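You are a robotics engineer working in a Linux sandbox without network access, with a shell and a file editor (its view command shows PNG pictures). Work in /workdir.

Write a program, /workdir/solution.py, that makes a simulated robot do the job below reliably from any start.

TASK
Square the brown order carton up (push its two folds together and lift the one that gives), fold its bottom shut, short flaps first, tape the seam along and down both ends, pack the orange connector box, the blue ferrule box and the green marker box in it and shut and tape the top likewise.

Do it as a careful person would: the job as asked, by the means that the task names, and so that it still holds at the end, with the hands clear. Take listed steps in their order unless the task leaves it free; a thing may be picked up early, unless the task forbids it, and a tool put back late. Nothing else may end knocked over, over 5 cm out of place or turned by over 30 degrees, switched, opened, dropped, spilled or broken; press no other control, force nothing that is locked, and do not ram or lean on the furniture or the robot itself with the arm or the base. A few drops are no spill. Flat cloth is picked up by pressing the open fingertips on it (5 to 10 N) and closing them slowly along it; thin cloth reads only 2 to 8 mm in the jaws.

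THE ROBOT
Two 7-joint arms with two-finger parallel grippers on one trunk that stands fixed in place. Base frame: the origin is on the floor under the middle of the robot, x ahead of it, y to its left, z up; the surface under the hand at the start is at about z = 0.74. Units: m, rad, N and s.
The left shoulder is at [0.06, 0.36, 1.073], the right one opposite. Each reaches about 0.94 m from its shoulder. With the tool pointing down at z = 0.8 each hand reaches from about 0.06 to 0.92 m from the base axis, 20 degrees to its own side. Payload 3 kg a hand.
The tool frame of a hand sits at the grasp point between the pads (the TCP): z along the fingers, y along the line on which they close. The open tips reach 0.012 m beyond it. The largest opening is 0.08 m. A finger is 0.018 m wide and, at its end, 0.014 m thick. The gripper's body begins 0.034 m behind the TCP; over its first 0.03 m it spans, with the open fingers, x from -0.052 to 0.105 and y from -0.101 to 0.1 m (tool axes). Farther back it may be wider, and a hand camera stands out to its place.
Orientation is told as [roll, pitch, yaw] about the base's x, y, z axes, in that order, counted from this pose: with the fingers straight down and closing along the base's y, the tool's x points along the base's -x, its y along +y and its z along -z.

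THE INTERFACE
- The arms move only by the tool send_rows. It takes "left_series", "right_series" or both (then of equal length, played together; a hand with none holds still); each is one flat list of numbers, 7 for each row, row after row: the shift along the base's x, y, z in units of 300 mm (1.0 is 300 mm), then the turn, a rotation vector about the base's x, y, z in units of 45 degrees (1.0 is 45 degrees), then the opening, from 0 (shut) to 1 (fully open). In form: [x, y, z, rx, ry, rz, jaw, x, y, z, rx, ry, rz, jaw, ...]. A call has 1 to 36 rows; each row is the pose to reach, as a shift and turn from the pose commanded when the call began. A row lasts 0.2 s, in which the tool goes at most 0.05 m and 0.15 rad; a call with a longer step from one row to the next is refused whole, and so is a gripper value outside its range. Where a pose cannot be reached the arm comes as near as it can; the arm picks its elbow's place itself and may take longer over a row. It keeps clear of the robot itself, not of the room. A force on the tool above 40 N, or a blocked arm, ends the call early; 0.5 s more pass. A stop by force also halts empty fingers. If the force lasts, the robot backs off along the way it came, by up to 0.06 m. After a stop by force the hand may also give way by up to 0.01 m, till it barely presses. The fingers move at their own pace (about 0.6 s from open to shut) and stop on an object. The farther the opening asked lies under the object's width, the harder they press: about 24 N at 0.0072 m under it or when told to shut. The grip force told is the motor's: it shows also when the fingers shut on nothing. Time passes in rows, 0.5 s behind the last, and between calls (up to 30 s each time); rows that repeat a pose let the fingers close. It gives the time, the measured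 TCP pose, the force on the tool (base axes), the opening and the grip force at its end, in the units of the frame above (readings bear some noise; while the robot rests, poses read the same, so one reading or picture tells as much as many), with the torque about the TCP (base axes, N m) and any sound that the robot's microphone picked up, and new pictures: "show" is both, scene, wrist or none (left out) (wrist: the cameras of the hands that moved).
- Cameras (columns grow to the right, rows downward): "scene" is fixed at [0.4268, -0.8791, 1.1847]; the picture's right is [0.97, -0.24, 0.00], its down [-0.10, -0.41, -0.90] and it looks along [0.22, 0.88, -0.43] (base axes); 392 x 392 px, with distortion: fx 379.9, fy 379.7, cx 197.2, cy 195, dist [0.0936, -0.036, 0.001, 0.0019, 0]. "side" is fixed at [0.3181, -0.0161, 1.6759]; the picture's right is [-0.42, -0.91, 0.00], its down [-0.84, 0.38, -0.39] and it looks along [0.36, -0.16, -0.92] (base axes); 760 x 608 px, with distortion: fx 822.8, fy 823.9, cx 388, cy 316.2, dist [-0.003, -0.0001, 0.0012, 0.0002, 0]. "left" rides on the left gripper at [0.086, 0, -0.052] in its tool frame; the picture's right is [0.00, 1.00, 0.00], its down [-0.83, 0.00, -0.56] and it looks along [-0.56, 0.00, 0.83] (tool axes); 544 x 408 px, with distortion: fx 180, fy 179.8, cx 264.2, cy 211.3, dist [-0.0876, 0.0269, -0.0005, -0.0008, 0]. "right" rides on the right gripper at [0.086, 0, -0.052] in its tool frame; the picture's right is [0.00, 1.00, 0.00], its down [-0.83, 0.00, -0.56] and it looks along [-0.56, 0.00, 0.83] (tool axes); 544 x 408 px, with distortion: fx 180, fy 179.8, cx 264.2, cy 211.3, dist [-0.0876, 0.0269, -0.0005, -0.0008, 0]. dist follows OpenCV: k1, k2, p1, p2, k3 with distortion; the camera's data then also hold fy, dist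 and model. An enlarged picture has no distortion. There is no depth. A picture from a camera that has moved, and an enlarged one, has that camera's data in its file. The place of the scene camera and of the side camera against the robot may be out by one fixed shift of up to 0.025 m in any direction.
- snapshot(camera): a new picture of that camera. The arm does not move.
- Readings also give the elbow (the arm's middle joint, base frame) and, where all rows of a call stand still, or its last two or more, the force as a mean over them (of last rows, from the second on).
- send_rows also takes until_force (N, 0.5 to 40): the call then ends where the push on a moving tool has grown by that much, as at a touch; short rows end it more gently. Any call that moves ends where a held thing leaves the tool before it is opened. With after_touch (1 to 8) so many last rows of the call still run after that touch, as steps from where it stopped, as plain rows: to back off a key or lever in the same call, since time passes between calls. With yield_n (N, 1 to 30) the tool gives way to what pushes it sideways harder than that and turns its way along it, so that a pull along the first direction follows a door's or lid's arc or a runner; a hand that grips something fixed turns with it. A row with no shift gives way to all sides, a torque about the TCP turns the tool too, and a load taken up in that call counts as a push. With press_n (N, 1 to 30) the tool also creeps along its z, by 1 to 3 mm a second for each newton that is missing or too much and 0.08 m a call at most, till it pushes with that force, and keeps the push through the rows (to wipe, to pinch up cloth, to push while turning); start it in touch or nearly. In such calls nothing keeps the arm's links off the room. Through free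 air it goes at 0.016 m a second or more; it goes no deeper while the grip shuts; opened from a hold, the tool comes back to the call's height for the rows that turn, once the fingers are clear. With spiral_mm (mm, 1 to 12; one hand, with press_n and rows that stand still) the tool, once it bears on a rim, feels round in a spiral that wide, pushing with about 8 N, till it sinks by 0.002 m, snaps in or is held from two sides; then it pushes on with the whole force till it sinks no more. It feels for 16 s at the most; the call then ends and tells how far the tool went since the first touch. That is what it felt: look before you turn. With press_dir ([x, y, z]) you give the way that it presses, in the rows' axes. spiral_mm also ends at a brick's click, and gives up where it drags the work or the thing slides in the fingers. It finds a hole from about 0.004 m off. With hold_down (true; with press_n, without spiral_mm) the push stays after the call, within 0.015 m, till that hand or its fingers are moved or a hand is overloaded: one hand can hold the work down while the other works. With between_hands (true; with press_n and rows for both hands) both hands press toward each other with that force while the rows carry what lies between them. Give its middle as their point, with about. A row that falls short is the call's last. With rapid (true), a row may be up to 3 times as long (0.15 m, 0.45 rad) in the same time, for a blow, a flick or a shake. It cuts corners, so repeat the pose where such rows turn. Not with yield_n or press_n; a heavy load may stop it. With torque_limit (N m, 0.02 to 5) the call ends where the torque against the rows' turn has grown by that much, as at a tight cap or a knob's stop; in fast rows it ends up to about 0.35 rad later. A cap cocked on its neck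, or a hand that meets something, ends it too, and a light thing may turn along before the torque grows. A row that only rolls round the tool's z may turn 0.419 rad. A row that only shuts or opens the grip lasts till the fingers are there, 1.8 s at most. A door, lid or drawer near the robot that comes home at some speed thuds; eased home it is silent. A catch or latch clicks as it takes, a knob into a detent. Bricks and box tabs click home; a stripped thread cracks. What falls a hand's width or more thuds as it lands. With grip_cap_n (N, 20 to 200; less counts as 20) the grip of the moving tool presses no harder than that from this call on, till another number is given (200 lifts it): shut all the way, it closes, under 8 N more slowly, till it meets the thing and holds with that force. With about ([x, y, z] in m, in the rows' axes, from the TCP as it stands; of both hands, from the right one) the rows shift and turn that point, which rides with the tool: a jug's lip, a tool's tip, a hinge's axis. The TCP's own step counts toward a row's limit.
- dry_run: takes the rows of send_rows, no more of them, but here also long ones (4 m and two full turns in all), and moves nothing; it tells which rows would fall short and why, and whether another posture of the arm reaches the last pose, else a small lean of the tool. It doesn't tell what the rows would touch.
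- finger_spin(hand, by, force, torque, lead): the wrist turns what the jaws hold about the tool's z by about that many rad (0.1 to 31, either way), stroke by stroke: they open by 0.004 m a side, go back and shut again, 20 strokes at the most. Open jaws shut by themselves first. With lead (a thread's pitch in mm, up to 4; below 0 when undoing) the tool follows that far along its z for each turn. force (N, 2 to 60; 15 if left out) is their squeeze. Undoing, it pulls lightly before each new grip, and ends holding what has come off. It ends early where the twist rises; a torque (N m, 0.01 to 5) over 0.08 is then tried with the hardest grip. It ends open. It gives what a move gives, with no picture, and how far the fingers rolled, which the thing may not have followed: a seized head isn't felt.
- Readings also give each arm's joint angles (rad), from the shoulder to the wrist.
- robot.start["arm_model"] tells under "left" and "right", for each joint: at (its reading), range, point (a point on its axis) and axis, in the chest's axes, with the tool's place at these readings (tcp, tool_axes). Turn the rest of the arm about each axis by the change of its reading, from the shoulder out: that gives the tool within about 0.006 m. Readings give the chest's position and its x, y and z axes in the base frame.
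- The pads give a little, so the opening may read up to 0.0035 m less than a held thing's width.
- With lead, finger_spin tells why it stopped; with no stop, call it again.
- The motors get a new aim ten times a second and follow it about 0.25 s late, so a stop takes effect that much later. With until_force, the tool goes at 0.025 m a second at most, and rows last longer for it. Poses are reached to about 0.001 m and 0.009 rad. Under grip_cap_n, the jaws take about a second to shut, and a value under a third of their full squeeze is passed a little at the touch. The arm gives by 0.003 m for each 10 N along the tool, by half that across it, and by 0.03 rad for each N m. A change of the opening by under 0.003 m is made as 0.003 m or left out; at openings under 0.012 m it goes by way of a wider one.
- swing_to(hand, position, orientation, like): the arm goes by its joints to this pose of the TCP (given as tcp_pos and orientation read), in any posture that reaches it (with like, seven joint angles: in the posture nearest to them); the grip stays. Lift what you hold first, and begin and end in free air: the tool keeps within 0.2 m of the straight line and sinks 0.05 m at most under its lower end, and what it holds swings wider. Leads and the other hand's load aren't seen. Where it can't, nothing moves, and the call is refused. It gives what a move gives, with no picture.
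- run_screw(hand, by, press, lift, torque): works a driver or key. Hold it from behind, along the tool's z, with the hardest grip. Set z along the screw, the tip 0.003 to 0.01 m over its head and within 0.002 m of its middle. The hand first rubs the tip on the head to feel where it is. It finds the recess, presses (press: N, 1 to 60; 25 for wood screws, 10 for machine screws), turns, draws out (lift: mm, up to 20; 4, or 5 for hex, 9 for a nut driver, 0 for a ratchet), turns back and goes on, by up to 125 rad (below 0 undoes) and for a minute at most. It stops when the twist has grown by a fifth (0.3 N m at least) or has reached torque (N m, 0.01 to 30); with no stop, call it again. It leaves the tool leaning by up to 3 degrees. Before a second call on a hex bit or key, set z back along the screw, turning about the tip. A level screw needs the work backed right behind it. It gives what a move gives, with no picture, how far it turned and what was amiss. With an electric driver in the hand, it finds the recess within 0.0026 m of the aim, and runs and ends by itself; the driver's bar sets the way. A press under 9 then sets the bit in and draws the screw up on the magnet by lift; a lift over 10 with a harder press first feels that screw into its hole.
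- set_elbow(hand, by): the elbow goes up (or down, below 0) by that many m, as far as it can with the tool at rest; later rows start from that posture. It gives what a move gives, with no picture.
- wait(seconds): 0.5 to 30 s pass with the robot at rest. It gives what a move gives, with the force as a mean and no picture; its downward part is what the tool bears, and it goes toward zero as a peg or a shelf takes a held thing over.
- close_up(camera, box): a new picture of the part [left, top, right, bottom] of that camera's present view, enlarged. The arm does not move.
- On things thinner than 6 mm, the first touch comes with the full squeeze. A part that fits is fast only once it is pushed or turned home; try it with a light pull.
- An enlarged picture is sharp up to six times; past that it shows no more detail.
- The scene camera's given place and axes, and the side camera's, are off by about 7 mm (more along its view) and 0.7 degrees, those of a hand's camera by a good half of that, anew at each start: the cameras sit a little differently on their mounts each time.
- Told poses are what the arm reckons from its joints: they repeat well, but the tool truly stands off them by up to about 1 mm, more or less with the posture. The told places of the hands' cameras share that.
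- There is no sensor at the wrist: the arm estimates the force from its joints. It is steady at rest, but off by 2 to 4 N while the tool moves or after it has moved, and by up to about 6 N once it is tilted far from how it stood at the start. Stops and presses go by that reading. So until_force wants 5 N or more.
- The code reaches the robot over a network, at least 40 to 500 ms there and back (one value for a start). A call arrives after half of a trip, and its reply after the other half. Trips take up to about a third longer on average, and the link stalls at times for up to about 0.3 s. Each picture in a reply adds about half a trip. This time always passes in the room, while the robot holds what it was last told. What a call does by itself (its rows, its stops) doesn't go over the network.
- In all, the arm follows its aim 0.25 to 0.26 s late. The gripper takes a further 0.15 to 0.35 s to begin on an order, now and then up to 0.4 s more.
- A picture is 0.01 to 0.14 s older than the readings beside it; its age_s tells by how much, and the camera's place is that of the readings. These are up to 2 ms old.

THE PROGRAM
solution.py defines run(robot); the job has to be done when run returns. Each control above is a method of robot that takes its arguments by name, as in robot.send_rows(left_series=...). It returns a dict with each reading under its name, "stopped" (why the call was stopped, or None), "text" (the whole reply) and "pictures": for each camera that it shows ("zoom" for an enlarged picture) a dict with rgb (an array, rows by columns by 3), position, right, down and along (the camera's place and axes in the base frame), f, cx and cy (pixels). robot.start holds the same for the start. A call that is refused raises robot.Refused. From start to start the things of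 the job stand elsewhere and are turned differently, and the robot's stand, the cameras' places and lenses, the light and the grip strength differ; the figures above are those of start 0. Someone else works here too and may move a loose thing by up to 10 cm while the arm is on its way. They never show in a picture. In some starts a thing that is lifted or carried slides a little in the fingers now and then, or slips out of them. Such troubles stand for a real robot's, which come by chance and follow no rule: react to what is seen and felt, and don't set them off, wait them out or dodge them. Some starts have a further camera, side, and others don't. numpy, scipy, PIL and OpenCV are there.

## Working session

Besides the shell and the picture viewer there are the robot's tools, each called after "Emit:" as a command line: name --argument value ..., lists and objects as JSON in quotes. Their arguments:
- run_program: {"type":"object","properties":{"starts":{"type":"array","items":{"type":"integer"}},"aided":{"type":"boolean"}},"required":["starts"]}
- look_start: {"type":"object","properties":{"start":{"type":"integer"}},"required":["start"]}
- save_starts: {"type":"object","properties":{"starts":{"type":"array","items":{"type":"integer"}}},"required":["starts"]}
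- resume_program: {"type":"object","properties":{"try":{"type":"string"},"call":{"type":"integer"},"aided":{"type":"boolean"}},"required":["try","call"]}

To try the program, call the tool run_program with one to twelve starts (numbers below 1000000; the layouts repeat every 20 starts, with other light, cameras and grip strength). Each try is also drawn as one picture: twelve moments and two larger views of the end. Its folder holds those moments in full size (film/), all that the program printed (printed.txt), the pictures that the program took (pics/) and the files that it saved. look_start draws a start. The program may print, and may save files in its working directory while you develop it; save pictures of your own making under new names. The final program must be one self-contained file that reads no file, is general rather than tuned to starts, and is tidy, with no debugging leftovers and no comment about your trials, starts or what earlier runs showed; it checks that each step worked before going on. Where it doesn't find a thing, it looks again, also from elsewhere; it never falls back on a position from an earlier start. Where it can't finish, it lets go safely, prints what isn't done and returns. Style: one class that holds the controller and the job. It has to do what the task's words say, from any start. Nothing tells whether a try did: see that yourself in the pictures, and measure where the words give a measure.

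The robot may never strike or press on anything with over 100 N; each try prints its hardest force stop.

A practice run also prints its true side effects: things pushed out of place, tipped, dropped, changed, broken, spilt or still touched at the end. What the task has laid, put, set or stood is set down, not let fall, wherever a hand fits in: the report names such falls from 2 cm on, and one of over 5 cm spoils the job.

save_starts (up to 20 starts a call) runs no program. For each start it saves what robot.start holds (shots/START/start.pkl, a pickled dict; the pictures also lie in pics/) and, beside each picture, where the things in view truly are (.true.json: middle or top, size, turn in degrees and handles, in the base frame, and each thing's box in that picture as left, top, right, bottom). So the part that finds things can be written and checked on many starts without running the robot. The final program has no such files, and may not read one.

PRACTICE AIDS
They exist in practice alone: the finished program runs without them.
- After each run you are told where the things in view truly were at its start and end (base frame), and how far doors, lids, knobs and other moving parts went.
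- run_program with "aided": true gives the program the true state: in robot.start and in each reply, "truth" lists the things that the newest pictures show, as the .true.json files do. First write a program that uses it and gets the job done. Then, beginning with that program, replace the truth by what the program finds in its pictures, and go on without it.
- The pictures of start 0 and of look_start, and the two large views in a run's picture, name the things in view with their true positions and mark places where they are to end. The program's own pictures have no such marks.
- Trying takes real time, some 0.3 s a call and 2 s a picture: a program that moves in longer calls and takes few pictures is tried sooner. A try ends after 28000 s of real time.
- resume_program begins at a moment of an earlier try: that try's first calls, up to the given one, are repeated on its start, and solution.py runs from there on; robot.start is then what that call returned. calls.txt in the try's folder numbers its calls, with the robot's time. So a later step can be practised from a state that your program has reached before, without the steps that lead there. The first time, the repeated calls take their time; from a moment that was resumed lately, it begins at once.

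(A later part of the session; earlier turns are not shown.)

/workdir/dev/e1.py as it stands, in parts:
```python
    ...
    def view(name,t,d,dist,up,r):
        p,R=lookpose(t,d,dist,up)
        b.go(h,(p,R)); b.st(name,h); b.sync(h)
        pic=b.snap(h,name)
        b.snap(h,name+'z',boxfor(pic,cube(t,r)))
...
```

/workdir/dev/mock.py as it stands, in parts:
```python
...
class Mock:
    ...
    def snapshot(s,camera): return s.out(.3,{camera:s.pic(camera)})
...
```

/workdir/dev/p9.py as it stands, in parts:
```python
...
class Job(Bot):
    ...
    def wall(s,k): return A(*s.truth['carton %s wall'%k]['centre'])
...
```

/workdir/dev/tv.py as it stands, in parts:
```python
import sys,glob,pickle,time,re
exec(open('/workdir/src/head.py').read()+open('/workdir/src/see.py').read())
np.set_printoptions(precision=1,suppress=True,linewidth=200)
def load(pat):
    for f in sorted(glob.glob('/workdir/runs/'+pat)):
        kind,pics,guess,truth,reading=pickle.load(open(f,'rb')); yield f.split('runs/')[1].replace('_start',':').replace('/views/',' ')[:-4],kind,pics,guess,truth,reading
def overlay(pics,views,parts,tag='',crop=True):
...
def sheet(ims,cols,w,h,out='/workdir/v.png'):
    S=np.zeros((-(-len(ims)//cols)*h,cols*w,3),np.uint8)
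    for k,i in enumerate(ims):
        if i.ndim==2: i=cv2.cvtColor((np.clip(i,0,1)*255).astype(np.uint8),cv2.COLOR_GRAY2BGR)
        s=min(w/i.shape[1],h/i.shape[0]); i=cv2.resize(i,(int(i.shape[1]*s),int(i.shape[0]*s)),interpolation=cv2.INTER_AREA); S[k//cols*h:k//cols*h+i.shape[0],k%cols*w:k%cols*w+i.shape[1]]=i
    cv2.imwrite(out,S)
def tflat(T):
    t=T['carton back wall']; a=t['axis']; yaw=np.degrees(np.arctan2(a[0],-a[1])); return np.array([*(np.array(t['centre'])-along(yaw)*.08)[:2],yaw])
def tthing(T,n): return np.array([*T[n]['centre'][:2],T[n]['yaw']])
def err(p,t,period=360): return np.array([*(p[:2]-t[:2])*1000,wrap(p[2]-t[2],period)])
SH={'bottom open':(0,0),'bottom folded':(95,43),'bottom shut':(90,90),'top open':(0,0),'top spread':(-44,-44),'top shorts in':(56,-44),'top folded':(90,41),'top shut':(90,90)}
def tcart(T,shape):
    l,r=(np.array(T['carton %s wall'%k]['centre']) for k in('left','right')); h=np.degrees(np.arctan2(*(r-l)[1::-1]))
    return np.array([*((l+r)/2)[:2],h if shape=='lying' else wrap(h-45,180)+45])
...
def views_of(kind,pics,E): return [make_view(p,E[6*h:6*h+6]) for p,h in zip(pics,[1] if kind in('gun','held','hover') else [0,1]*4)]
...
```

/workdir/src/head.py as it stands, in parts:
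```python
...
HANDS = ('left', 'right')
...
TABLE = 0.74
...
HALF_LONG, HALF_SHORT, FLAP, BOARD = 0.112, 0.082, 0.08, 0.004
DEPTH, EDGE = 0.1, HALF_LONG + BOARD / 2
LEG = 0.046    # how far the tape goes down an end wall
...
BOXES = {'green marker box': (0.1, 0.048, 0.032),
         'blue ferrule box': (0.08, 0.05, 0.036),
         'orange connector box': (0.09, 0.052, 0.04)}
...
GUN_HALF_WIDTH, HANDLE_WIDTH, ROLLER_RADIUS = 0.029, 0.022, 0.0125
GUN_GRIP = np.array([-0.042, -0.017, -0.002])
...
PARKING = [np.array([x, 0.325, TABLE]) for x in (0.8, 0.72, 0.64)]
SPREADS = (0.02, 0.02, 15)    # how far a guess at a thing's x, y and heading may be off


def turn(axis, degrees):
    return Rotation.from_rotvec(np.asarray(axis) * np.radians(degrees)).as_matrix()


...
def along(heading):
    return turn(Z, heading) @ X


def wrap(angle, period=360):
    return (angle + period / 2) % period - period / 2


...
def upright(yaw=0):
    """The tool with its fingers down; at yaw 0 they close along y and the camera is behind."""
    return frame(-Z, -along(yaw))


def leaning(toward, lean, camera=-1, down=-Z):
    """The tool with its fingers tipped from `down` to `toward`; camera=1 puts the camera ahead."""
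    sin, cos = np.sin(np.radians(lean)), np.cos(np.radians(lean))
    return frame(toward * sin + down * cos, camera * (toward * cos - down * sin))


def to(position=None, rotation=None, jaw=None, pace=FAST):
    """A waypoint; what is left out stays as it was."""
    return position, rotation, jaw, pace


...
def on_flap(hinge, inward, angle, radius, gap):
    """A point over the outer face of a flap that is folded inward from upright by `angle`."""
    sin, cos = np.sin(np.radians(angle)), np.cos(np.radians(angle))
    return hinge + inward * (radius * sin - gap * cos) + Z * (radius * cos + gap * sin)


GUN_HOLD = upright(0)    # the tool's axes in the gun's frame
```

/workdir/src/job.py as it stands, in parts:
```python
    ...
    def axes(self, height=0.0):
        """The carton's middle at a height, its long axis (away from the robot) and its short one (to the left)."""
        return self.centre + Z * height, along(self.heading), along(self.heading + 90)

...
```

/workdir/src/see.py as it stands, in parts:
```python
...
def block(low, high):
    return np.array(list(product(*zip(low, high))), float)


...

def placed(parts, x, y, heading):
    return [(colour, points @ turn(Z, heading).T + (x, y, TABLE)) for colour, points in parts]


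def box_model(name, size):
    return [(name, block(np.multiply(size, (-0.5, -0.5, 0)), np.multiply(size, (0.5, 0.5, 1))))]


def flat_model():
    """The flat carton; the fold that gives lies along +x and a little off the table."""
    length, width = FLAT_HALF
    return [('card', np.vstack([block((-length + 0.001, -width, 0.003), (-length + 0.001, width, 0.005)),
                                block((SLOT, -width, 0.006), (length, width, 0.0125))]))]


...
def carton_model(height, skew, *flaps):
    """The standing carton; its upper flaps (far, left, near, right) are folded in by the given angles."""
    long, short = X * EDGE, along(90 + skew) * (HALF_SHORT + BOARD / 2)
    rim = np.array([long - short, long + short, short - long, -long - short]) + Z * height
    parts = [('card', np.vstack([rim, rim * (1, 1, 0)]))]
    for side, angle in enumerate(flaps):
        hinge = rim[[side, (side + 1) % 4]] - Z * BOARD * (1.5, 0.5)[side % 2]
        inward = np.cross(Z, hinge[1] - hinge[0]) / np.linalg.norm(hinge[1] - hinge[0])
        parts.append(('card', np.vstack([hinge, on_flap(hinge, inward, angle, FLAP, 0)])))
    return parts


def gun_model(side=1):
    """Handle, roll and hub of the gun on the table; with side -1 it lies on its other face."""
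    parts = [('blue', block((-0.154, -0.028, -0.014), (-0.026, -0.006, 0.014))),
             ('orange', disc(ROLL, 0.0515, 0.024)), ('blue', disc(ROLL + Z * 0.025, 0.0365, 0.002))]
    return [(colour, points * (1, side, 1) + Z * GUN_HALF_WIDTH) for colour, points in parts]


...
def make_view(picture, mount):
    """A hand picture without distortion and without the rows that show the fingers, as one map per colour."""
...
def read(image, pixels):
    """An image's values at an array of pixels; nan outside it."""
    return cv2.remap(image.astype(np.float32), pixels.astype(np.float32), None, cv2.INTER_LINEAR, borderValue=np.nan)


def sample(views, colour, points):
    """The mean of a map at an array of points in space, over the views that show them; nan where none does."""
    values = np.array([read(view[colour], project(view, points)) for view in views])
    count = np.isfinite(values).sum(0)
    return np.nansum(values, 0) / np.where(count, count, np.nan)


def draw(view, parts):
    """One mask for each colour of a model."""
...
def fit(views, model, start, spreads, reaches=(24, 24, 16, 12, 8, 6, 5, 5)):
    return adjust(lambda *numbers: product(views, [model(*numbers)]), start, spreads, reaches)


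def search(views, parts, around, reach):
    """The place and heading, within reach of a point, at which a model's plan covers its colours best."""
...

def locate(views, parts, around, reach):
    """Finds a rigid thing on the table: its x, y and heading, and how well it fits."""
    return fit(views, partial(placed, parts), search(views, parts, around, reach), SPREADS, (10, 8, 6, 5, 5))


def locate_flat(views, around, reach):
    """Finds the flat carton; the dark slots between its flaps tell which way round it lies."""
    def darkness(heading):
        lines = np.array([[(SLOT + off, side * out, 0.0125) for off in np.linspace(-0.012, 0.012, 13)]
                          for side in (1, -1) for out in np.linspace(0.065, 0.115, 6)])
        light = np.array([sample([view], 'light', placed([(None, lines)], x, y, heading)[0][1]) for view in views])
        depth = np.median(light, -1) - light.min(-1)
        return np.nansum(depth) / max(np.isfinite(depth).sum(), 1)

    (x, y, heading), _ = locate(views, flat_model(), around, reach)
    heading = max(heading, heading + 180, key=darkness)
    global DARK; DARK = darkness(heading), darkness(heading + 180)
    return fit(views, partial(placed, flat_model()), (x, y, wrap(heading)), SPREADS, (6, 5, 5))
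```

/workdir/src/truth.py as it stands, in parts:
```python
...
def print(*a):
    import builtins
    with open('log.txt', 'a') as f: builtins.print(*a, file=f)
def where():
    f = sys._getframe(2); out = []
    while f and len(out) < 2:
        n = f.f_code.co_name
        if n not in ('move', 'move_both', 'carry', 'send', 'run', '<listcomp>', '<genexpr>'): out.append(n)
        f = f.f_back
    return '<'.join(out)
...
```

```bash
cd /workdir && cat > src/look.py <<'E'

    # ---------------------------------------------------------------- looking

    def look(self, *hands):
        return [make_view(self.robot.snapshot(camera=hand)['pictures'][hand], self.mounts[hand]) for hand in hands]

    def overlook(self, centre, height, spread=0.17):
        """Brings the hands to either side above a place and returns their views of it."""
        self.move(*([to(centre + (-0.05, side * spread, height), leaning(X, 10), 1)] for side in (1, -1)))
        self.adopt_pose(HANDS)
        self.untwist(*HANDS)
        return self.look(*HANDS)

    def survey(self):
        """Finds the carton, the gun and the boxes and, from their known shapes, how the cameras sit."""
        def scene(*numbers):
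            mounts, poses = np.reshape(numbers[:12], (2, 6)), np.reshape(numbers[12:], (-1, 3))
            parts = [part for model, pose in zip(models, poses) for part in placed(model, *pose)]
            return [(dict(view, mount=mounts[index % 2]), parts) for index, view in enumerate(views)]

        models, views = [flat_model(), gun_model(), *(box_model(*box) for box in BOXES.items())], []
        for x, spread in ((0.47, 0.27), (0.58, 0.33), (0.38, 0.2)):
            views += self.overlook(np.array([x, -0.07, TABLE]), 0.36, spread)
            self.move([to(np.array([x + 0.03, spread - 0.07, 1.02]), upright(-90))],
                      [to(np.array([x + 0.03, -spread - 0.09, 1.06]), upright(90))])
            views += self.look(*HANDS)
            found = [locate_flat(views, (0.5, -0.1), 0.35), locate(views, models[1], RIGHT_SIDE, 0.3),
                     *(locate(views, model, LEFT_SIDE, 0.33) for model in models[2:])]
            if min(match for _, match in found) > 0.3:
                break
        else:
            raise RuntimeError('could not find the carton, the tape gun and all three boxes')
        numbers, _ = adjust(scene, np.concatenate([np.zeros(12), *(pose for pose, _ in found)]),
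                            MOUNT_SPREADS * 2 + SPREADS * len(found), (10, 8, 6, 5, 5))
        self.mounts = dict(zip(HANDS, numbers[:12].reshape(2, 6)))
        (self.centre, self.heading), self.gun, *boxes = map(on_table, numbers[12:].reshape(-1, 3))
        self.boxes = dict(zip(BOXES, boxes))

    def seek(self, hand, models, around):
        """Which of some models lies near a place, and how; looks again from higher up and from either side."""
        for place in (None, (-0.06, 0), (-0.06, 0.12), (-0.06, -0.12), (-0.2, 0)):
            if place:
                self.move(**{hand: [to(self.aim[hand][0] * (1, 1, 0) + Z * (TABLE + 0.34), jaw=1),
                                    to(np.clip(around + (*place, 0.34), *OUTLOOK[hand]), upright())]})
            views = self.look(hand)
            found = {key: locate(views, parts, around, 0.3 if place else 0.13) for key, parts in models.items()}
            best = max(found, key=lambda key: found[key][1])
            if found[best][1] > 0.5:
                return best, on_table(found[best][0])
        raise RuntimeError('lost sight of what the %s hand was to take' % hand)

    def find_box(self, name):
        """Finds a box, which may have tipped onto its side."""
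        length, width, height = BOXES[name]
        models = {size: box_model(name, size) for size in ((length, width, height), (length, height, width))}
        self.sizes[name], self.boxes[name] = self.seek('left', models, self.boxes[name][0])

    def box_between_fingers(self, name):
        centre, heading = self.boxes[name]
        (x, y, *_), match = fit(self.look('left'), partial(placed, box_model(name, self.sizes[name])),
                                (*centre[:2], heading, 0), (*SPREADS, 0.003))
        return match > 0.3 and np.hypot(x - centre[0], y - centre[1]) < 0.008

    def find_gun(self):
        self.gun_side, self.gun = self.seek('right', {side: gun_model(side) for side in (1, -1)}, self.gun[0])

    def handle_in_fingers(self):
        """How far the held gun's handle looks lifted and tipped in the right hand."""
        def handle(rise, tip, aside, swing):
            (colour, corners), *_ = gun_model()
            corners = (corners - Z * GUN_HALF_WIDTH - GUN_GRIP) @ (turn(Y, tip) @ turn(Z, swing)).T + (0, aside, rise)
            return [(colour, position + corners @ (rotation @ GUN_HOLD.T).T)]

        position, rotation = self.pose('right')
        return fit(self.look('right'), handle, np.zeros(4), (0.004, 8, 0.003, 2))[0][:2]

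    def find_flat_carton(self):
        """Looks at the flat carton from both sides, from higher up if need be."""
        for height, reach in ((0.23, 0.13), (0.36, 0.35)):
            self.move(*([to(self.centre + (0, side * 0.17, height), leaning(-side * Y, 15), 1)] for side in (1, -1)))
            self.adopt_pose(HANDS)
            self.untwist(*HANDS)
            pose, match = locate_flat(self.look(*HANDS), self.centre, reach)
            if match > 0.5:
                self.centre, self.heading = on_table(pose)
                return
        raise RuntimeError('lost sight of the flat carton')

    def fit_carton(self, views, model, guess, spreads):
        """Fits a model near the carton's last place, then farther off; returns its own numbers if it is there."""
        for off in product((0, -0.06, 0.06), (0, -0.06, 0.06), (0, -30, 30)):
            numbers, match = fit(views, lambda x, y, heading, *own: placed(model(*own), x, y, heading),
                                 (*np.add((*self.centre[:2], self.heading), off), *guess), SPREADS + spreads)
            if match > 0.55:
                self.centre, self.heading = on_table(numbers[:3])
                return numbers[3:]
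        return None

    def find_carton(self, short, long, back=0.0):
        """Finds the standing carton and its flaps' angles, expected as given; returns the views."""
        def misfit(side, angle):
            flaps = np.where(np.arange(4) == side, angle, self.flaps)
            parts = placed(carton_model(self.height, skew, *flaps), *self.centre[:2], self.heading)
            return sum(abs(draw(view, parts)['card'] - view['card']).sum() for view in views) + 3 * abs(angle - self.flaps[side])

        for rise in (0.17, 0.24):
            views = self.overlook(self.centre - X * back, self.height + rise + 0.06 * (long < 90))
            found = self.fit_carton(views, partial(carton_model, self.height), (0, *(short, long) * 2), (8, 3, 3, 3, 3))
            if found is not None:
                skew, self.flaps = found[0], found[1:]
                self.flaps = np.array([min((self.flaps[side], *range(-60, 91, 10)), key=partial(misfit, side)) for side in range(4)])
                self.heading = wrap(self.heading - 45, 180) + 45
                return views
        raise RuntimeError('the carton is not as it should be')

    def near_half_taped(self, views):
        """Whether tape shows all along the seam's near half and down the near wall."""
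        top, ahead, left = self.axes(self.height)
        line = np.array([*(top - ahead * place for place in np.linspace(0, EDGE - 0.01, 12)),
                         *(top - ahead * EDGE - Z * drop for drop in np.linspace(0.012, LEG - 0.012, 4))])
        warmth = sample(views, 'warmth', line[:, None] + left * np.array([-0.009, 0.009, -0.05, 0.05])[:, None])
        return np.all(warmth[:, :2].min(1) - warmth[:, 2:].mean(1) > 0.12)

    def boxes_inside(self, views):
        """The boxes whose colour shows in the carton's opening."""
        opening = placed([('opening', block((-0.1, -0.07, self.height), (0.1, 0.07, self.height)))], *self.centre[:2], self.heading)
        return {name for name in BOXES
                if sum((draw(view, opening)['opening'] * view[name.split()[0]]).sum() for view in views) > 60}
E
python - <<'E'
h=open('/workdir/src/head.py').read()
h=h.replace("SPREADS = (0.02, 0.02, 15)    # how far a guess at a thing's x, y and heading may be off\n","""LEFT_SIDE, RIGHT_SIDE = (0.52, 0.18), (0.52, -0.5)    # middles of the table that each hand serves
OUTLOOK = {'left': ((0.3, -0.05, 0), (0.7, 0.45, 2)), 'right': ((0.3, -0.65, 0), (0.6, -0.15, 2))}

# How far a guess may be off: a thing's x, y and heading; a camera's place and turn (rad) on its mount.
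SPREADS, MOUNT_SPREADS = (0.02, 0.02, 15), (0.0025,) * 3 + (0.004,) * 3
""")
open('/workdir/src/head.py','w').write(h)
s=open('/workdir/src/see.py').read()
s=s.replace('''def placed(parts, x, y, heading):
    return [(colour, points @ turn(Z, heading).T + (x, y, TABLE)) for colour, points in parts]
''','''def placed(parts, x, y, heading, rise=0.0):
    return [(colour, points @ turn(Z, heading).T + (x, y, TABLE + rise)) for colour, points in parts]


def on_table(pose):
    """x, y and heading as a point on the table and a heading."""
    return np.array([pose[0], pose[1], TABLE]), pose[2]
''').replace("    global DARK; DARK = darkness(heading), darkness(heading + 180)\n","")
open('/workdir/src/see.py','w').write(s)
E
cat > dev/t13.py <<'E'
exec(open('/workdir/dev/tv.py').read())
exec(open('/workdir/src/ctrl.py').read()+open('/workdir/src/look.py').read()+open('/workdir/src/job.py').read())
MATCH=[]; _adj=adjust
def adjust(*a):
    r=_adj(*a); MATCH.append(r[1]); return r
class Off(CartonPacker):
    def __init__(s): s.mounts={h:np.zeros(6) for h in HANDS}; s.sizes=dict(BOXES); s.aim={h:(np.zeros(3),np.eye(3),1) for h in HANDS}
    def move(s,*a,**k): pass
    def adopt_pose(s,*a): pass
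    def untwist(s,*a): pass
    def look(s,*hs): return [make_view(s.pics.pop(0),s.mounts[h]) for h in hs]
def fl(T,side):
    k='bottom' if 'bottom' in side else 'top'; return np.array([T['carton %s %s flap'%(w,k)]['now'] for w in('left','back','right','front')]).astype(int)
for run in sys.argv[2:]:
    s=Off()
    for tag,kind,pics,guess,T,r in load(run+'/views/*'):
        s.pics=list(pics); s.reading=r; MATCH.clear(); t0=time.time()
        try:
            if kind=='all': s.survey(); o=(s.mounts['left']*1000,s.mounts['right']*1000)
            elif not re.search(sys.argv[1],kind): continue
            elif kind in BOXES:
                s.boxes[kind]=guess
                if r['left_tcp_pos'][2]<.8: o=('between',s.box_between_fingers(kind))
                else: s.find_box(kind); o=(err(np.array([*s.boxes[kind][0][:2],s.boxes[kind][1]]),tthing(T,kind),180),s.sizes[kind]==BOXES[kind])
            elif kind=='gun': s.gun=guess; s.find_gun(); o=(err(np.array([*s.gun[0][:2],s.gun[1]]),tthing(T,'blue tape gun')),s.gun_side)
            elif kind in('held','hover'): o=(s.handle_in_fingers()*(1000,1),T['blue tape gun']['tilt'])
            elif kind=='flat': s.centre,s.heading=guess; s.find_flat_carton(); o=(err(np.array([*s.centre[:2],s.heading]),tflat(T)),)
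            elif kind=='lying': s.centre,s.heading,_=guess; a=s.fit_carton(s.look(*HANDS),sleeve_model,(60,),(15,)); o=(err(np.array([*s.centre[:2],s.heading]),tcart(T,kind)),a)
            elif kind in SH:
                s.centre,s.heading,s.height=guess; V=s.find_carton(*SH[kind]); o=(err(np.array([*s.centre[:2],s.heading]),tcart(T,kind)),s.flaps.astype(int),fl(T,kind),s.near_half_taped(V) if 'shut' in kind else len(s.boxes_inside(V)) if 'spread' in kind else '')
            else: continue
        except IndexError: o=('NOT FOUND',)
        print(tag[2:22],*map(sq,o),'q',' '.join('%.2f'%m for m in MATCH[:6]))
E
python dev/t13.py 'lying|bottom|top|gun|held|hover' 042_start12 042_start17 043_start19
```

```text
2:12 01_all [-0.5 1.1 3.7 2.1 -1.2 3.1] [ 1.6 -3. 9.6 -2. 1.5 4.4] q 0.70 0.72 0.88 0.71 0.73 0.60
2:12 15_lying [0.5 0.6 0.7] [60.3] q 0.86
2:12 16_bottom_open [ 2.9 -1.5 -0.2] [1 0 0 3] [0 0 0 0]  q 0.91
2:12 17_bottom_open [ 2.3 -1.2 0.5] [2 0 0 0] [0 0 0 0]  q 0.92
2:12 18_bottom_folde [ 1.5 -2.1 0.7] [94 46 95 43] [88 42 88 43]  q 0.84
2:12 19_gun [2.6 1.3 0.2] 1 q 0.92 0.89
2:12 20_held [-2.3 -0.2] 0 q 1.00
2:12 21_bottom_shut [ 1.7 -2.1 0.6] [89 92 90 91] [90 90 90 90] False q 0.78
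2:12 22_bottom_shut [ 1. -1.1 0. ] [89 90 89 90] [90 90 90 90] False q 0.78
2:12 23_bottom_shut [ 2.4 -1.9 0.6] [89 91 90 90] [90 90 90 90] False q 0.85
2:12 24_gun [ 2.4 1.1 -0.4] 1 q 0.95 0.91
2:12 25_held [-2.3 -0.3] 0 q 1.00
2:12 26_bottom_shut [ 2.1 -2.4 0.8] [89 91 90 91] [90 90 90 90] False q 0.83
2:12 27_top_open [ 3.9 -1.5 -0.1] [ 4 2 -1 3] [0 0 0 0]  q 0.94
2:12 28_top_spread [ 6. -3.3 0.4] [-60 -46 -45 -40] [-42 -43 -43 -44] 1 q 0.62
2:12 39_top_spread [ 6.3 -3.4 0.5] [-50 -46 -45 -40] [-42 -43 -43 -44] 3 q 0.61
2:12 40_top_shorts_i [ 2.1 -4. -0.2] [ 56 -46 56 -41] [ 55 -43 55 -44]  q 0.63
2:12 41_top_folded [ 1.5 -0.5 0.2] [89 41 90 40] [88 39 88 38]  q 0.84
2:12 42_top_folded [ 3.6 -2.8 0.4] [89 90 90 41] [88 39 88 38]  q 0.76
2:12 43_gun [ 2.8 -0.3 -0.1] 1 q 0.93 0.88
2:12 44_held [-2.1 0.1] 0 q 1.00
2:12 45_top_shut [ 3.3 -2.9 0.9] [89 90 90 91] [90 90 90 90] False q 0.62
2:12 46_top_shut [ 1.8 -2.1 -0.4] [89 90 90 90] [89 90 89 90] False q 0.69
2:12 47_top_shut [ 3.2 -1.3 1.4] [90 91 90 90] [89 90 89 90] False q 0.66
2:12 48_gun [2.8 1.1 0.2] 1 q 0.93 0.86
2:12 49_held [-2.2 -0.1] 0 q 1.00
2:12 50_top_shut [ 3.6 -2.1 0.8] [89 90 90 90] [89 90 89 90] True q 0.63
2:17 01_all [ 0.7 -0. -2.9 0.1 0.6 -1.1] [-0.1 2.5 -3.3 0.3 -0.3 -4.2] q 0.74 0.89 0.95 0.96 1.00 0.70
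2:17 13_lying [1.5 1.5 0.7] [58.4] q 0.75
2:17 14_bottom_open [ 3.6 0.6 -0.1] [3 0 3 5] [0 0 0 0]  q 0.92
2:17 15_bottom_open [2.8 0.4 0.5] [4 2 0 4] [0 0 0 0]  q 0.91
2:17 16_bottom_folde [ 2. -1. 0.7] [94 45 95 50] [98 42 99 43]  q 0.82
2:17 17_gun [0.5 1.2 0.3] 1 q 0.85 0.78
2:17 18_held [-4.2 -0.8] 0 q 1.00
2:17 19_bottom_shut [ 0.8 -2.6 3.7] [91 94 90 90] [92 90 92 90] True q 0.55 0.53 0.56
2:17 20_bottom_shut [ 2.2 -0.2 -0.1] [90 90 89 89] [92 90 92 90] False q 0.70
2:17 21_bottom_shut [ 3.5 0.2 -0.6] [90 91 90 90] [92 90 92 90] False q 0.59
2:17 22_gun [ 1.1 1.2 -0.1] 1 q 0.86 0.80
2:17 23_held [-4. -0.7] 0 q 1.00
2:17 24_bottom_shut [ 2.9 0.3 -0.3] [89 91 90 90] [92 90 92 90] True q 0.58
2:17 25_top_open [ 3.1 0.3 -0.2] [5 3 0 6] [0 0 0 0]  q 0.94
2:17 26_top_spread [ 6.2 -3.5 -0.1] [-60 -50 -46 -39] [-42 -44 -42 -43] 0 q 0.56
3:19 01_all [ 0.6 3.3 2.8 4.4 -2.5 -0.3] [ 2.5 0.9 1.7 1.9 6. -0.9] q 0.77 0.83 0.76 0.81 0.83 0.46
3:19 11_lying [ 1.8 -2.3 0.6] [61.7] q 0.78
3:19 12_bottom_open [ 3.9 -0.6 -0.1] [0 0 1 3] [0 0 0 0]  q 0.86
3:19 13_bottom_open [ 2.7 -0.9 0.6] [1 0 0 0] [0 0 0 0]  q 0.77
3:19 14_bottom_folde [ 2.5 -1. 0.9] [94 45 95 44] [97 42 97 42]  q 0.86
3:19 15_gun [ 2. 1.8 -0.2] 1 q 0.93 0.81
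3:19 16_held [-1.7 -0. ] 0 q 1.00
3:19 17_hover [-4. 0.2] 90 q 1.00
3:19 18_bottom_shut [ 2.6 -0.8 0.9] [90 93 90 91] [90 90 93 90] True q 0.78
3:19 19_bottom_shut [ 2.4 -1.4 -0.3] [90 90 89 90] [90 90 93 90] False q 0.79
```

```bash
cd /workdir && cat > dev/t14.py <<'E'
exec(open('/workdir/dev/tv.py').read())
def cm(D,height,skew,*flaps):
    hl,hs,dh,drs,drl,ins,inl,ls,ll,th,ws,wl=D
    long,short=X*hl,along(90+skew)*hs
    rim=np.array([long-short,long+short,short-long,-long-short])+Z*(height+dh)
    parts=[('card',np.vstack([rim,rim*(1,1,0)]))]
    for side,angle in enumerate(flaps):
        k=side%2; hinge=rim[[side,(side+1)%4]]; u=(hinge[1]-hinge[0])/np.linalg.norm(hinge[1]-hinge[0]); inward=np.cross(Z,u)
        hinge=hinge-Z*((drs,drl)[k]+dh)+inward*(ins,inl)[k]+np.outer((1,-1),u)*(ws,wl)[k]
        parts.append(('card',np.vstack([on_flap(hinge,inward,angle,r,g) for r in(0,(ls,ll)[k]) for g in(-th,th)])))
    return parts
D=np.array([.114,.084,0,.006,.002,.002,.002,.08,.08,.002,.002,.002]); S={}
for run in('042_start12','042_start17','042_start19','042_start38'):
    S[run]=[]
    for tag,kind,pics,guess,T,r in load(run+'/views/*'):
        V=views_of(kind,pics,np.zeros(12)); hs=[1] if kind=='gun' else [0,1,0,1]
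        if kind=='all': P=placed(flat_model(),*tflat(T))+sum((placed(box_model(n,s),*tthing(T,n)) for n,s in BOXES.items()),[])+placed(gun_model(),*tthing(T,'blue tape gun')); m=lambda D,P=P:P
        elif kind=='flat': m=lambda D,P=placed(flat_model(),*tflat(T)):P
        elif kind=='gun': m=lambda D,P=placed(gun_model(),*tthing(T,'blue tape gun')):P
        elif kind in BOXES: m=lambda D,P=placed(box_model(kind,BOXES[kind]),*tthing(T,kind)):P
        elif kind in SH:
            k=kind.split()[0]; a=[np.mean([T['carton %s %s flap'%(w,k)]['now'] for w in ws]) for ws in(('left','right'),('back','front'))]
            m=lambda D,H=guess[2],sk=(T['carton back wall']['now']-90)*(-1 if k=='bottom' else 1),a=a,t=tcart(T,kind): placed(cm(D,H,sk,*a*2),*t)
        else: continue
        S[run]+=[(v,h,m,kind) for v,h in zip(V,hs)]
runs=list(S)
def scene(*n):
    n=np.array(n); return [(dict(v,mount=n[12+12*i+6*h:][:6]),m(n[:12])) for i,run in enumerate(runs) for v,h,m,k in S[run]]
n,q=adjust(scene,[*D]+[0]*48,[.003]*12+list(MOUNT_SPREADS)*8,(10,6,5,5))
print(D*1000,'\n',n[:12]*1000,q); print(n[12:].reshape(4,12)*1000)
pickle.dump({r:n[12+12*i:][:12] for i,r in enumerate(runs)},open('/workdir/dev/ref2.pkl','wb'))
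tag,kind,pics,guess,T,r=next(load('042_start12/views/19*')); V=views_of(kind,pics,n[12:24]); ims=[]
for side in(1,-1): p,q=locate(V,gun_model(side),guess[0],.13); ims+=overlay(pics,V,placed(gun_model(side),*p),'%.2f'%q)
for f in('28','42','45'):
    tag,kind,pics,guess,T,r=next(load('042_start12/views/%s*'%f)); V=views_of(kind,pics,n[12:24]); ims+=overlay(pics,V,placed(cm(n[:12],guess[2],2.4,*SH[kind]*2),*tcart(T,kind)))
sheet(ims,4,390,330)
E
python dev/t14.py
```

```text
[114.  84.   0.   6.   2.   2.   2.  80.  80.   2.   2.   2.] 
 [112.   82.7  -3.6   8.3   4.5  -0.4  -0.2  80.1  79.7   0.9   5.6   5.2] 0.9318993176374892
[[ 1.3 -1.8  4.4  8.3  1.3  3.8  1.8 -6.4  7.4  5.4  1.9  3.1]
 [-1.9  0.8 -5.8  0.8 -3.1 -5.2 -1.3  2.6 -5.  -0.3 -1.3 -4.8]
 [-0.6  1.6  1.9  7.7 -5.2 -2.5  0.9 -1.5  1.5  3.4  2.4 -1.1]
 [ 0.2 -0.4  6.9  3.7 -3.1  6.9 -0.9 -3.4 11.4 -0.1 -4.3 -4.5]]
```

View /workdir/v.png

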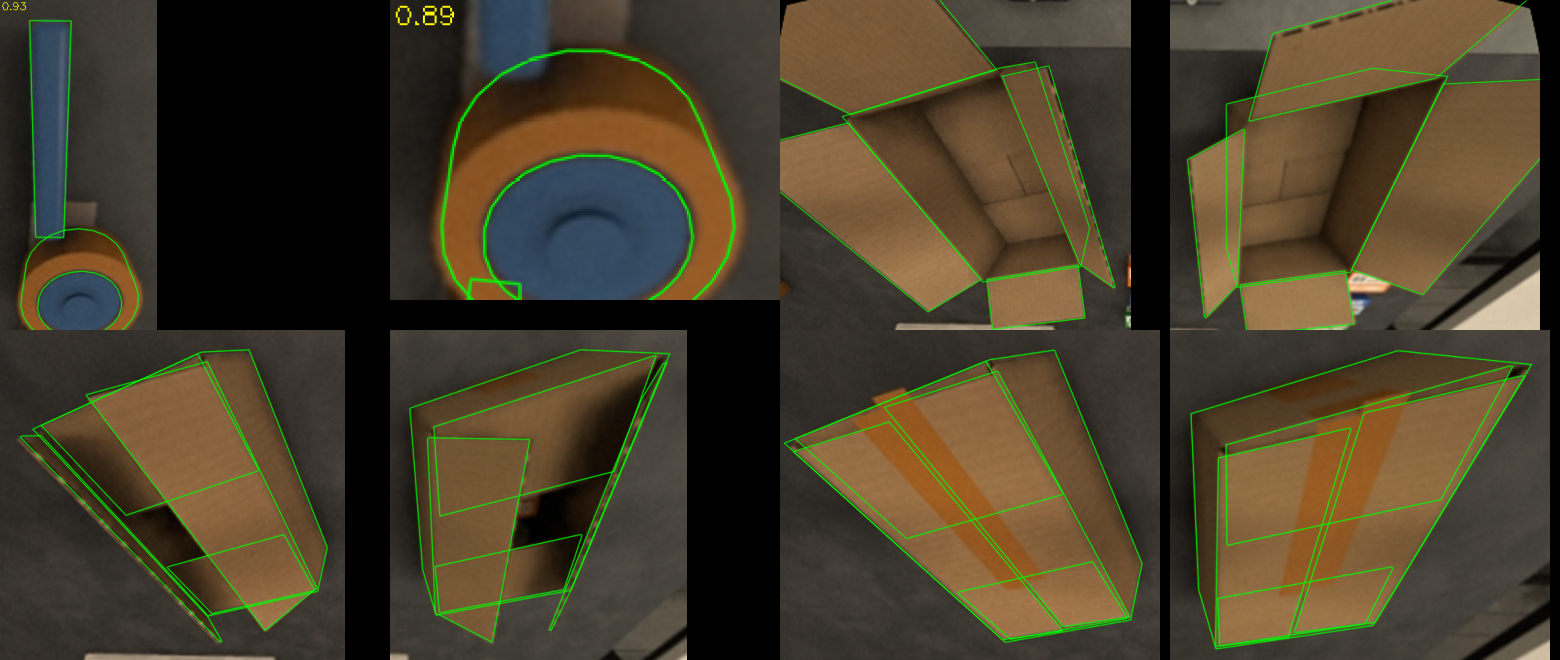

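```bash
cd /workdir && python - <<'E'
s=open('src/see.py').read()
def sub(a,b,new):
    global s
    i=s.index(a); j=s.index(b,i) if b else len(s); s=s[:i]+new+s[j:]
sub("    long, short = X * EDGE","def gun_model",'''    long, short = X * HALF_LONG, along(90 + skew) * (HALF_SHORT + 0.001)
    rim = np.array([long - short, long + short, short - long, -long - short]) + Z * (height - BOARD)
    parts = [('card', np.vstack([rim, rim * (1, 1, 0)]))]
    for side, angle in enumerate(flaps):
        ends = rim[[side, (side + 1) % 4]] - Z * (BOARD, 0)[side % 2]
        crease = (ends[1] - ends[0]) / np.linalg.norm(ends[1] - ends[0])
        hinge = ends + np.outer((0.005, -0.005), crease)
        parts.append(('card', np.vstack([on_flap(hinge, np.cross(Z, crease), angle, radius, gap)
                                         for radius in (0, FLAP) for gap in (-0.001, 0.001)])))
    return parts


''')
sub("def locate(","def locate_flat",'''def locate(views, parts, around, reach):
    """Finds a rigid thing on the table: its x, y and heading, and how well it fits as far as it is in view."""
    pose, match = fit(views, partial(placed, parts), search(views, parts, around, reach), SPREADS, (10, 8, 6, 5, 5))
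    middles = np.array([[corners.mean(0) for _, corners in placed(parts, *pose)]])
    return pose, match * np.isfinite(sample(views, 'light', middles)).mean()


''')
open('src/see.py','w').write(s)
h=open('src/head.py').read().replace("(0.0025,) * 3 + (0.004,) * 3","(0.002, 0.002, 0.005, 0.004, 0.004, 0.004)"); open('src/head.py','w').write(h)
h=open('src/look.py').read().replace("+ 3 * abs(angle","+ 8 * abs(angle"); open('src/look.py','w').write(h)
E
python dev/t13.py 'lying|bottom|top|gun' 042_start12 042_start17 042_start38 | cut -c1-150 | awk '{ $1=$1; print }'
```

```text
2:12 01_all [-0.2 0.9 5.3 2.1 0.1 3.4] [ 0.9 -2.4 11.5 -4.2 -0.2 3.4] q 0.70 0.72 0.88 0.71 0.73 0.60
2:12 15_lying [1.4 1.9 0.7] [59.4] q 0.81
2:12 16_bottom_open [ 2.2 -0.6 -0.2] [0 1 0 1] [0 0 0 0] q 0.95
2:12 17_bottom_open [ 1.3 -1.1 0.5] [0 0 1 0] [0 0 0 0] q 0.94
2:12 18_bottom_folde [ 0.3 -1. 0.3] [94 44 95 42] [88 42 88 43] q 0.93
2:12 19_gun [3.6 1.2 0.2] 1 q 0.91 0.87
2:12 21_bottom_shut [ 0.6 -1.4 -0.1] [89 89 89 89] [90 90 90 90] False q 0.94
2:12 22_bottom_shut [ 1.4 -1.7 -0. ] [90 89 90 88] [90 90 90 90] False q 0.94
2:12 23_bottom_shut [ 0.9 -1.4 0.2] [89 88 89 87] [90 90 90 90] False q 0.95
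2:12 24_gun [ 3.3 1. -0.3] 1 q 0.93 0.88
2:12 26_bottom_shut [ 1.2 -1.6 0.3] [89 88 89 87] [90 90 90 90] False q 0.93
2:12 27_top_open [ 3. -1.3 0.1] [1 2 0 1] [0 0 0 0] q 0.96
2:12 28_top_spread [ 2.1 -1.4 0.1] [-44 -44 -41 -43] [-42 -43 -43 -44] 1 q 0.97
2:12 39_top_spread [ 2.3 -1.5 0.2] [-44 -44 -41 -43] [-42 -43 -43 -44] 3 q 0.98
2:12 40_top_shorts_i [ 1.2 -2.6 -0.2] [ 56 -44 55 -43] [ 55 -43 55 -44] q 0.94
2:12 41_top_folded [ 0.1 -1.2 0.2] [90 40 89 40] [88 39 88 38] q 0.96
2:12 42_top_folded [ 1.6 -2.2 0.1] [90 40 89 40] [88 39 88 38] q 0.94
2:12 43_gun [ 3.8 -0.4 -0.1] 1 q 0.91 0.85
2:12 45_top_shut [ 1.5 -2.1 0. ] [90 90 89 91] [90 90 90 90] False q 0.96
2:12 46_top_shut [ 1.8 -3.4 -0.5] [90 90 90 90] [89 90 89 90] False q 0.88
2:12 47_top_shut [ 1.7 -1.4 0. ] [89 90 89 89] [89 90 89 90] False q 0.97
2:12 48_gun [3.8 1. 0.2] 1 q 0.91 0.84
2:12 50_top_shut [ 1.9 -1.4 -0.2] [90 90 89 89] [89 90 89 90] True q 0.93
2:17 01_all [ 0.6 0.1 -4.6 0.7 0.1 -1.3] [ 0.1 2. -4.3 1.9 0.6 -3.6] q 0.74 0.89 0.95 0.96 1.00 0.70
2:17 13_lying [0.9 0.1 0.8] [59.] q 0.81
2:17 14_bottom_open [ 1.9 0.8 -0. ] [0 0 0 2] [0 0 0 0] q 0.90
2:17 15_bottom_open [0.4 0.3 0.7] [0 0 0 1] [0 0 0 0] q 0.93
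2:17 16_bottom_folde [-0.1 0. 0.2] [94 43 95 44] [98 42 99 43] q 0.94
2:17 17_gun [0.1 1.3 0.3] 1 q 0.86 0.83
2:17 19_bottom_shut [ 0.3 0.4 -0.1] [89 90 89 90] [92 90 92 90] True q 0.97
2:17 20_bottom_shut [ 0.7 0.3 -0.4] [90 90 90 88] [92 90 92 90] False q 0.90
2:17 21_bottom_shut [0.3 0.2 0.1] [89 89 89 89] [92 90 92 90] False q 0.95
2:17 22_gun [ 0.7 1.3 -0. ] 1 q 0.86 0.86
2:17 24_bottom_shut [0.2 0.1 0.1] [89 89 89 89] [92 90 92 90] False q 0.94
2:17 25_top_open [ 1.3 0.5 -0.1] [2 2 0 3] [0 0 0 0] q 0.95
2:17 26_top_spread [ 0.9 0.3 -0.2] [-46 -46 -43 -44] [-42 -44 -42 -43] 0 q 0.90
2:38 01_all [-0.3 0.5 6.3 -0.6 -1.8 1.3] [-0.5 -2.8 11.9 -4.9 -3. -3.5] q 0.66 0.68 0.86 0.88 0.83 0.85
2:38 10_lying [-1.6 2.5 0.5] [58.7] q 0.82
2:38 11_bottom_open [ 0.2 0.4 -0.3] [-4 0 0 1] [0 0 0 0] q 0.86
2:38 12_bottom_open [-2.3 -0.6 0.3] [0 0 1 1] [0 0 0 0] q 0.92
2:38 13_bottom_folde [-2.2 -1.3 -0. ] [94 44 95 43] [90 42 90 43] q 0.95
2:38 14_gun [ 0.8 -0.2 -0.2] 1 q 0.91 0.86
2:38 16_bottom_shut [-2.5 -1.2 0.2] [89 90 89 90] [90 90 90 90] False q 0.95
2:38 17_bottom_shut [-1.1 -1.1 -0.4] [90 89 90 89] [90 90 90 90] False q 0.91
2:38 18_bottom_shut [-2.7 -1. 0.3] [89 88 89 88] [90 90 90 90] False q 0.94
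2:38 19_gun [ 0.4 0.6 -0.4] 1 q 0.91 0.85
2:38 21_bottom_shut [-2.3 -1.1 0.2] [89 89 89 88] [90 90 90 90] False q 0.91
2:38 22_top_open [-0.7 -0.6 0.1] [2 1 0 3] [0 0 0 1] q 0.97
2:38 23_top_spread [-1.6 -0.7 -0.4] [-45 -45 -42 -45] [-42 -43 -42 -44] 0 q 0.94
```

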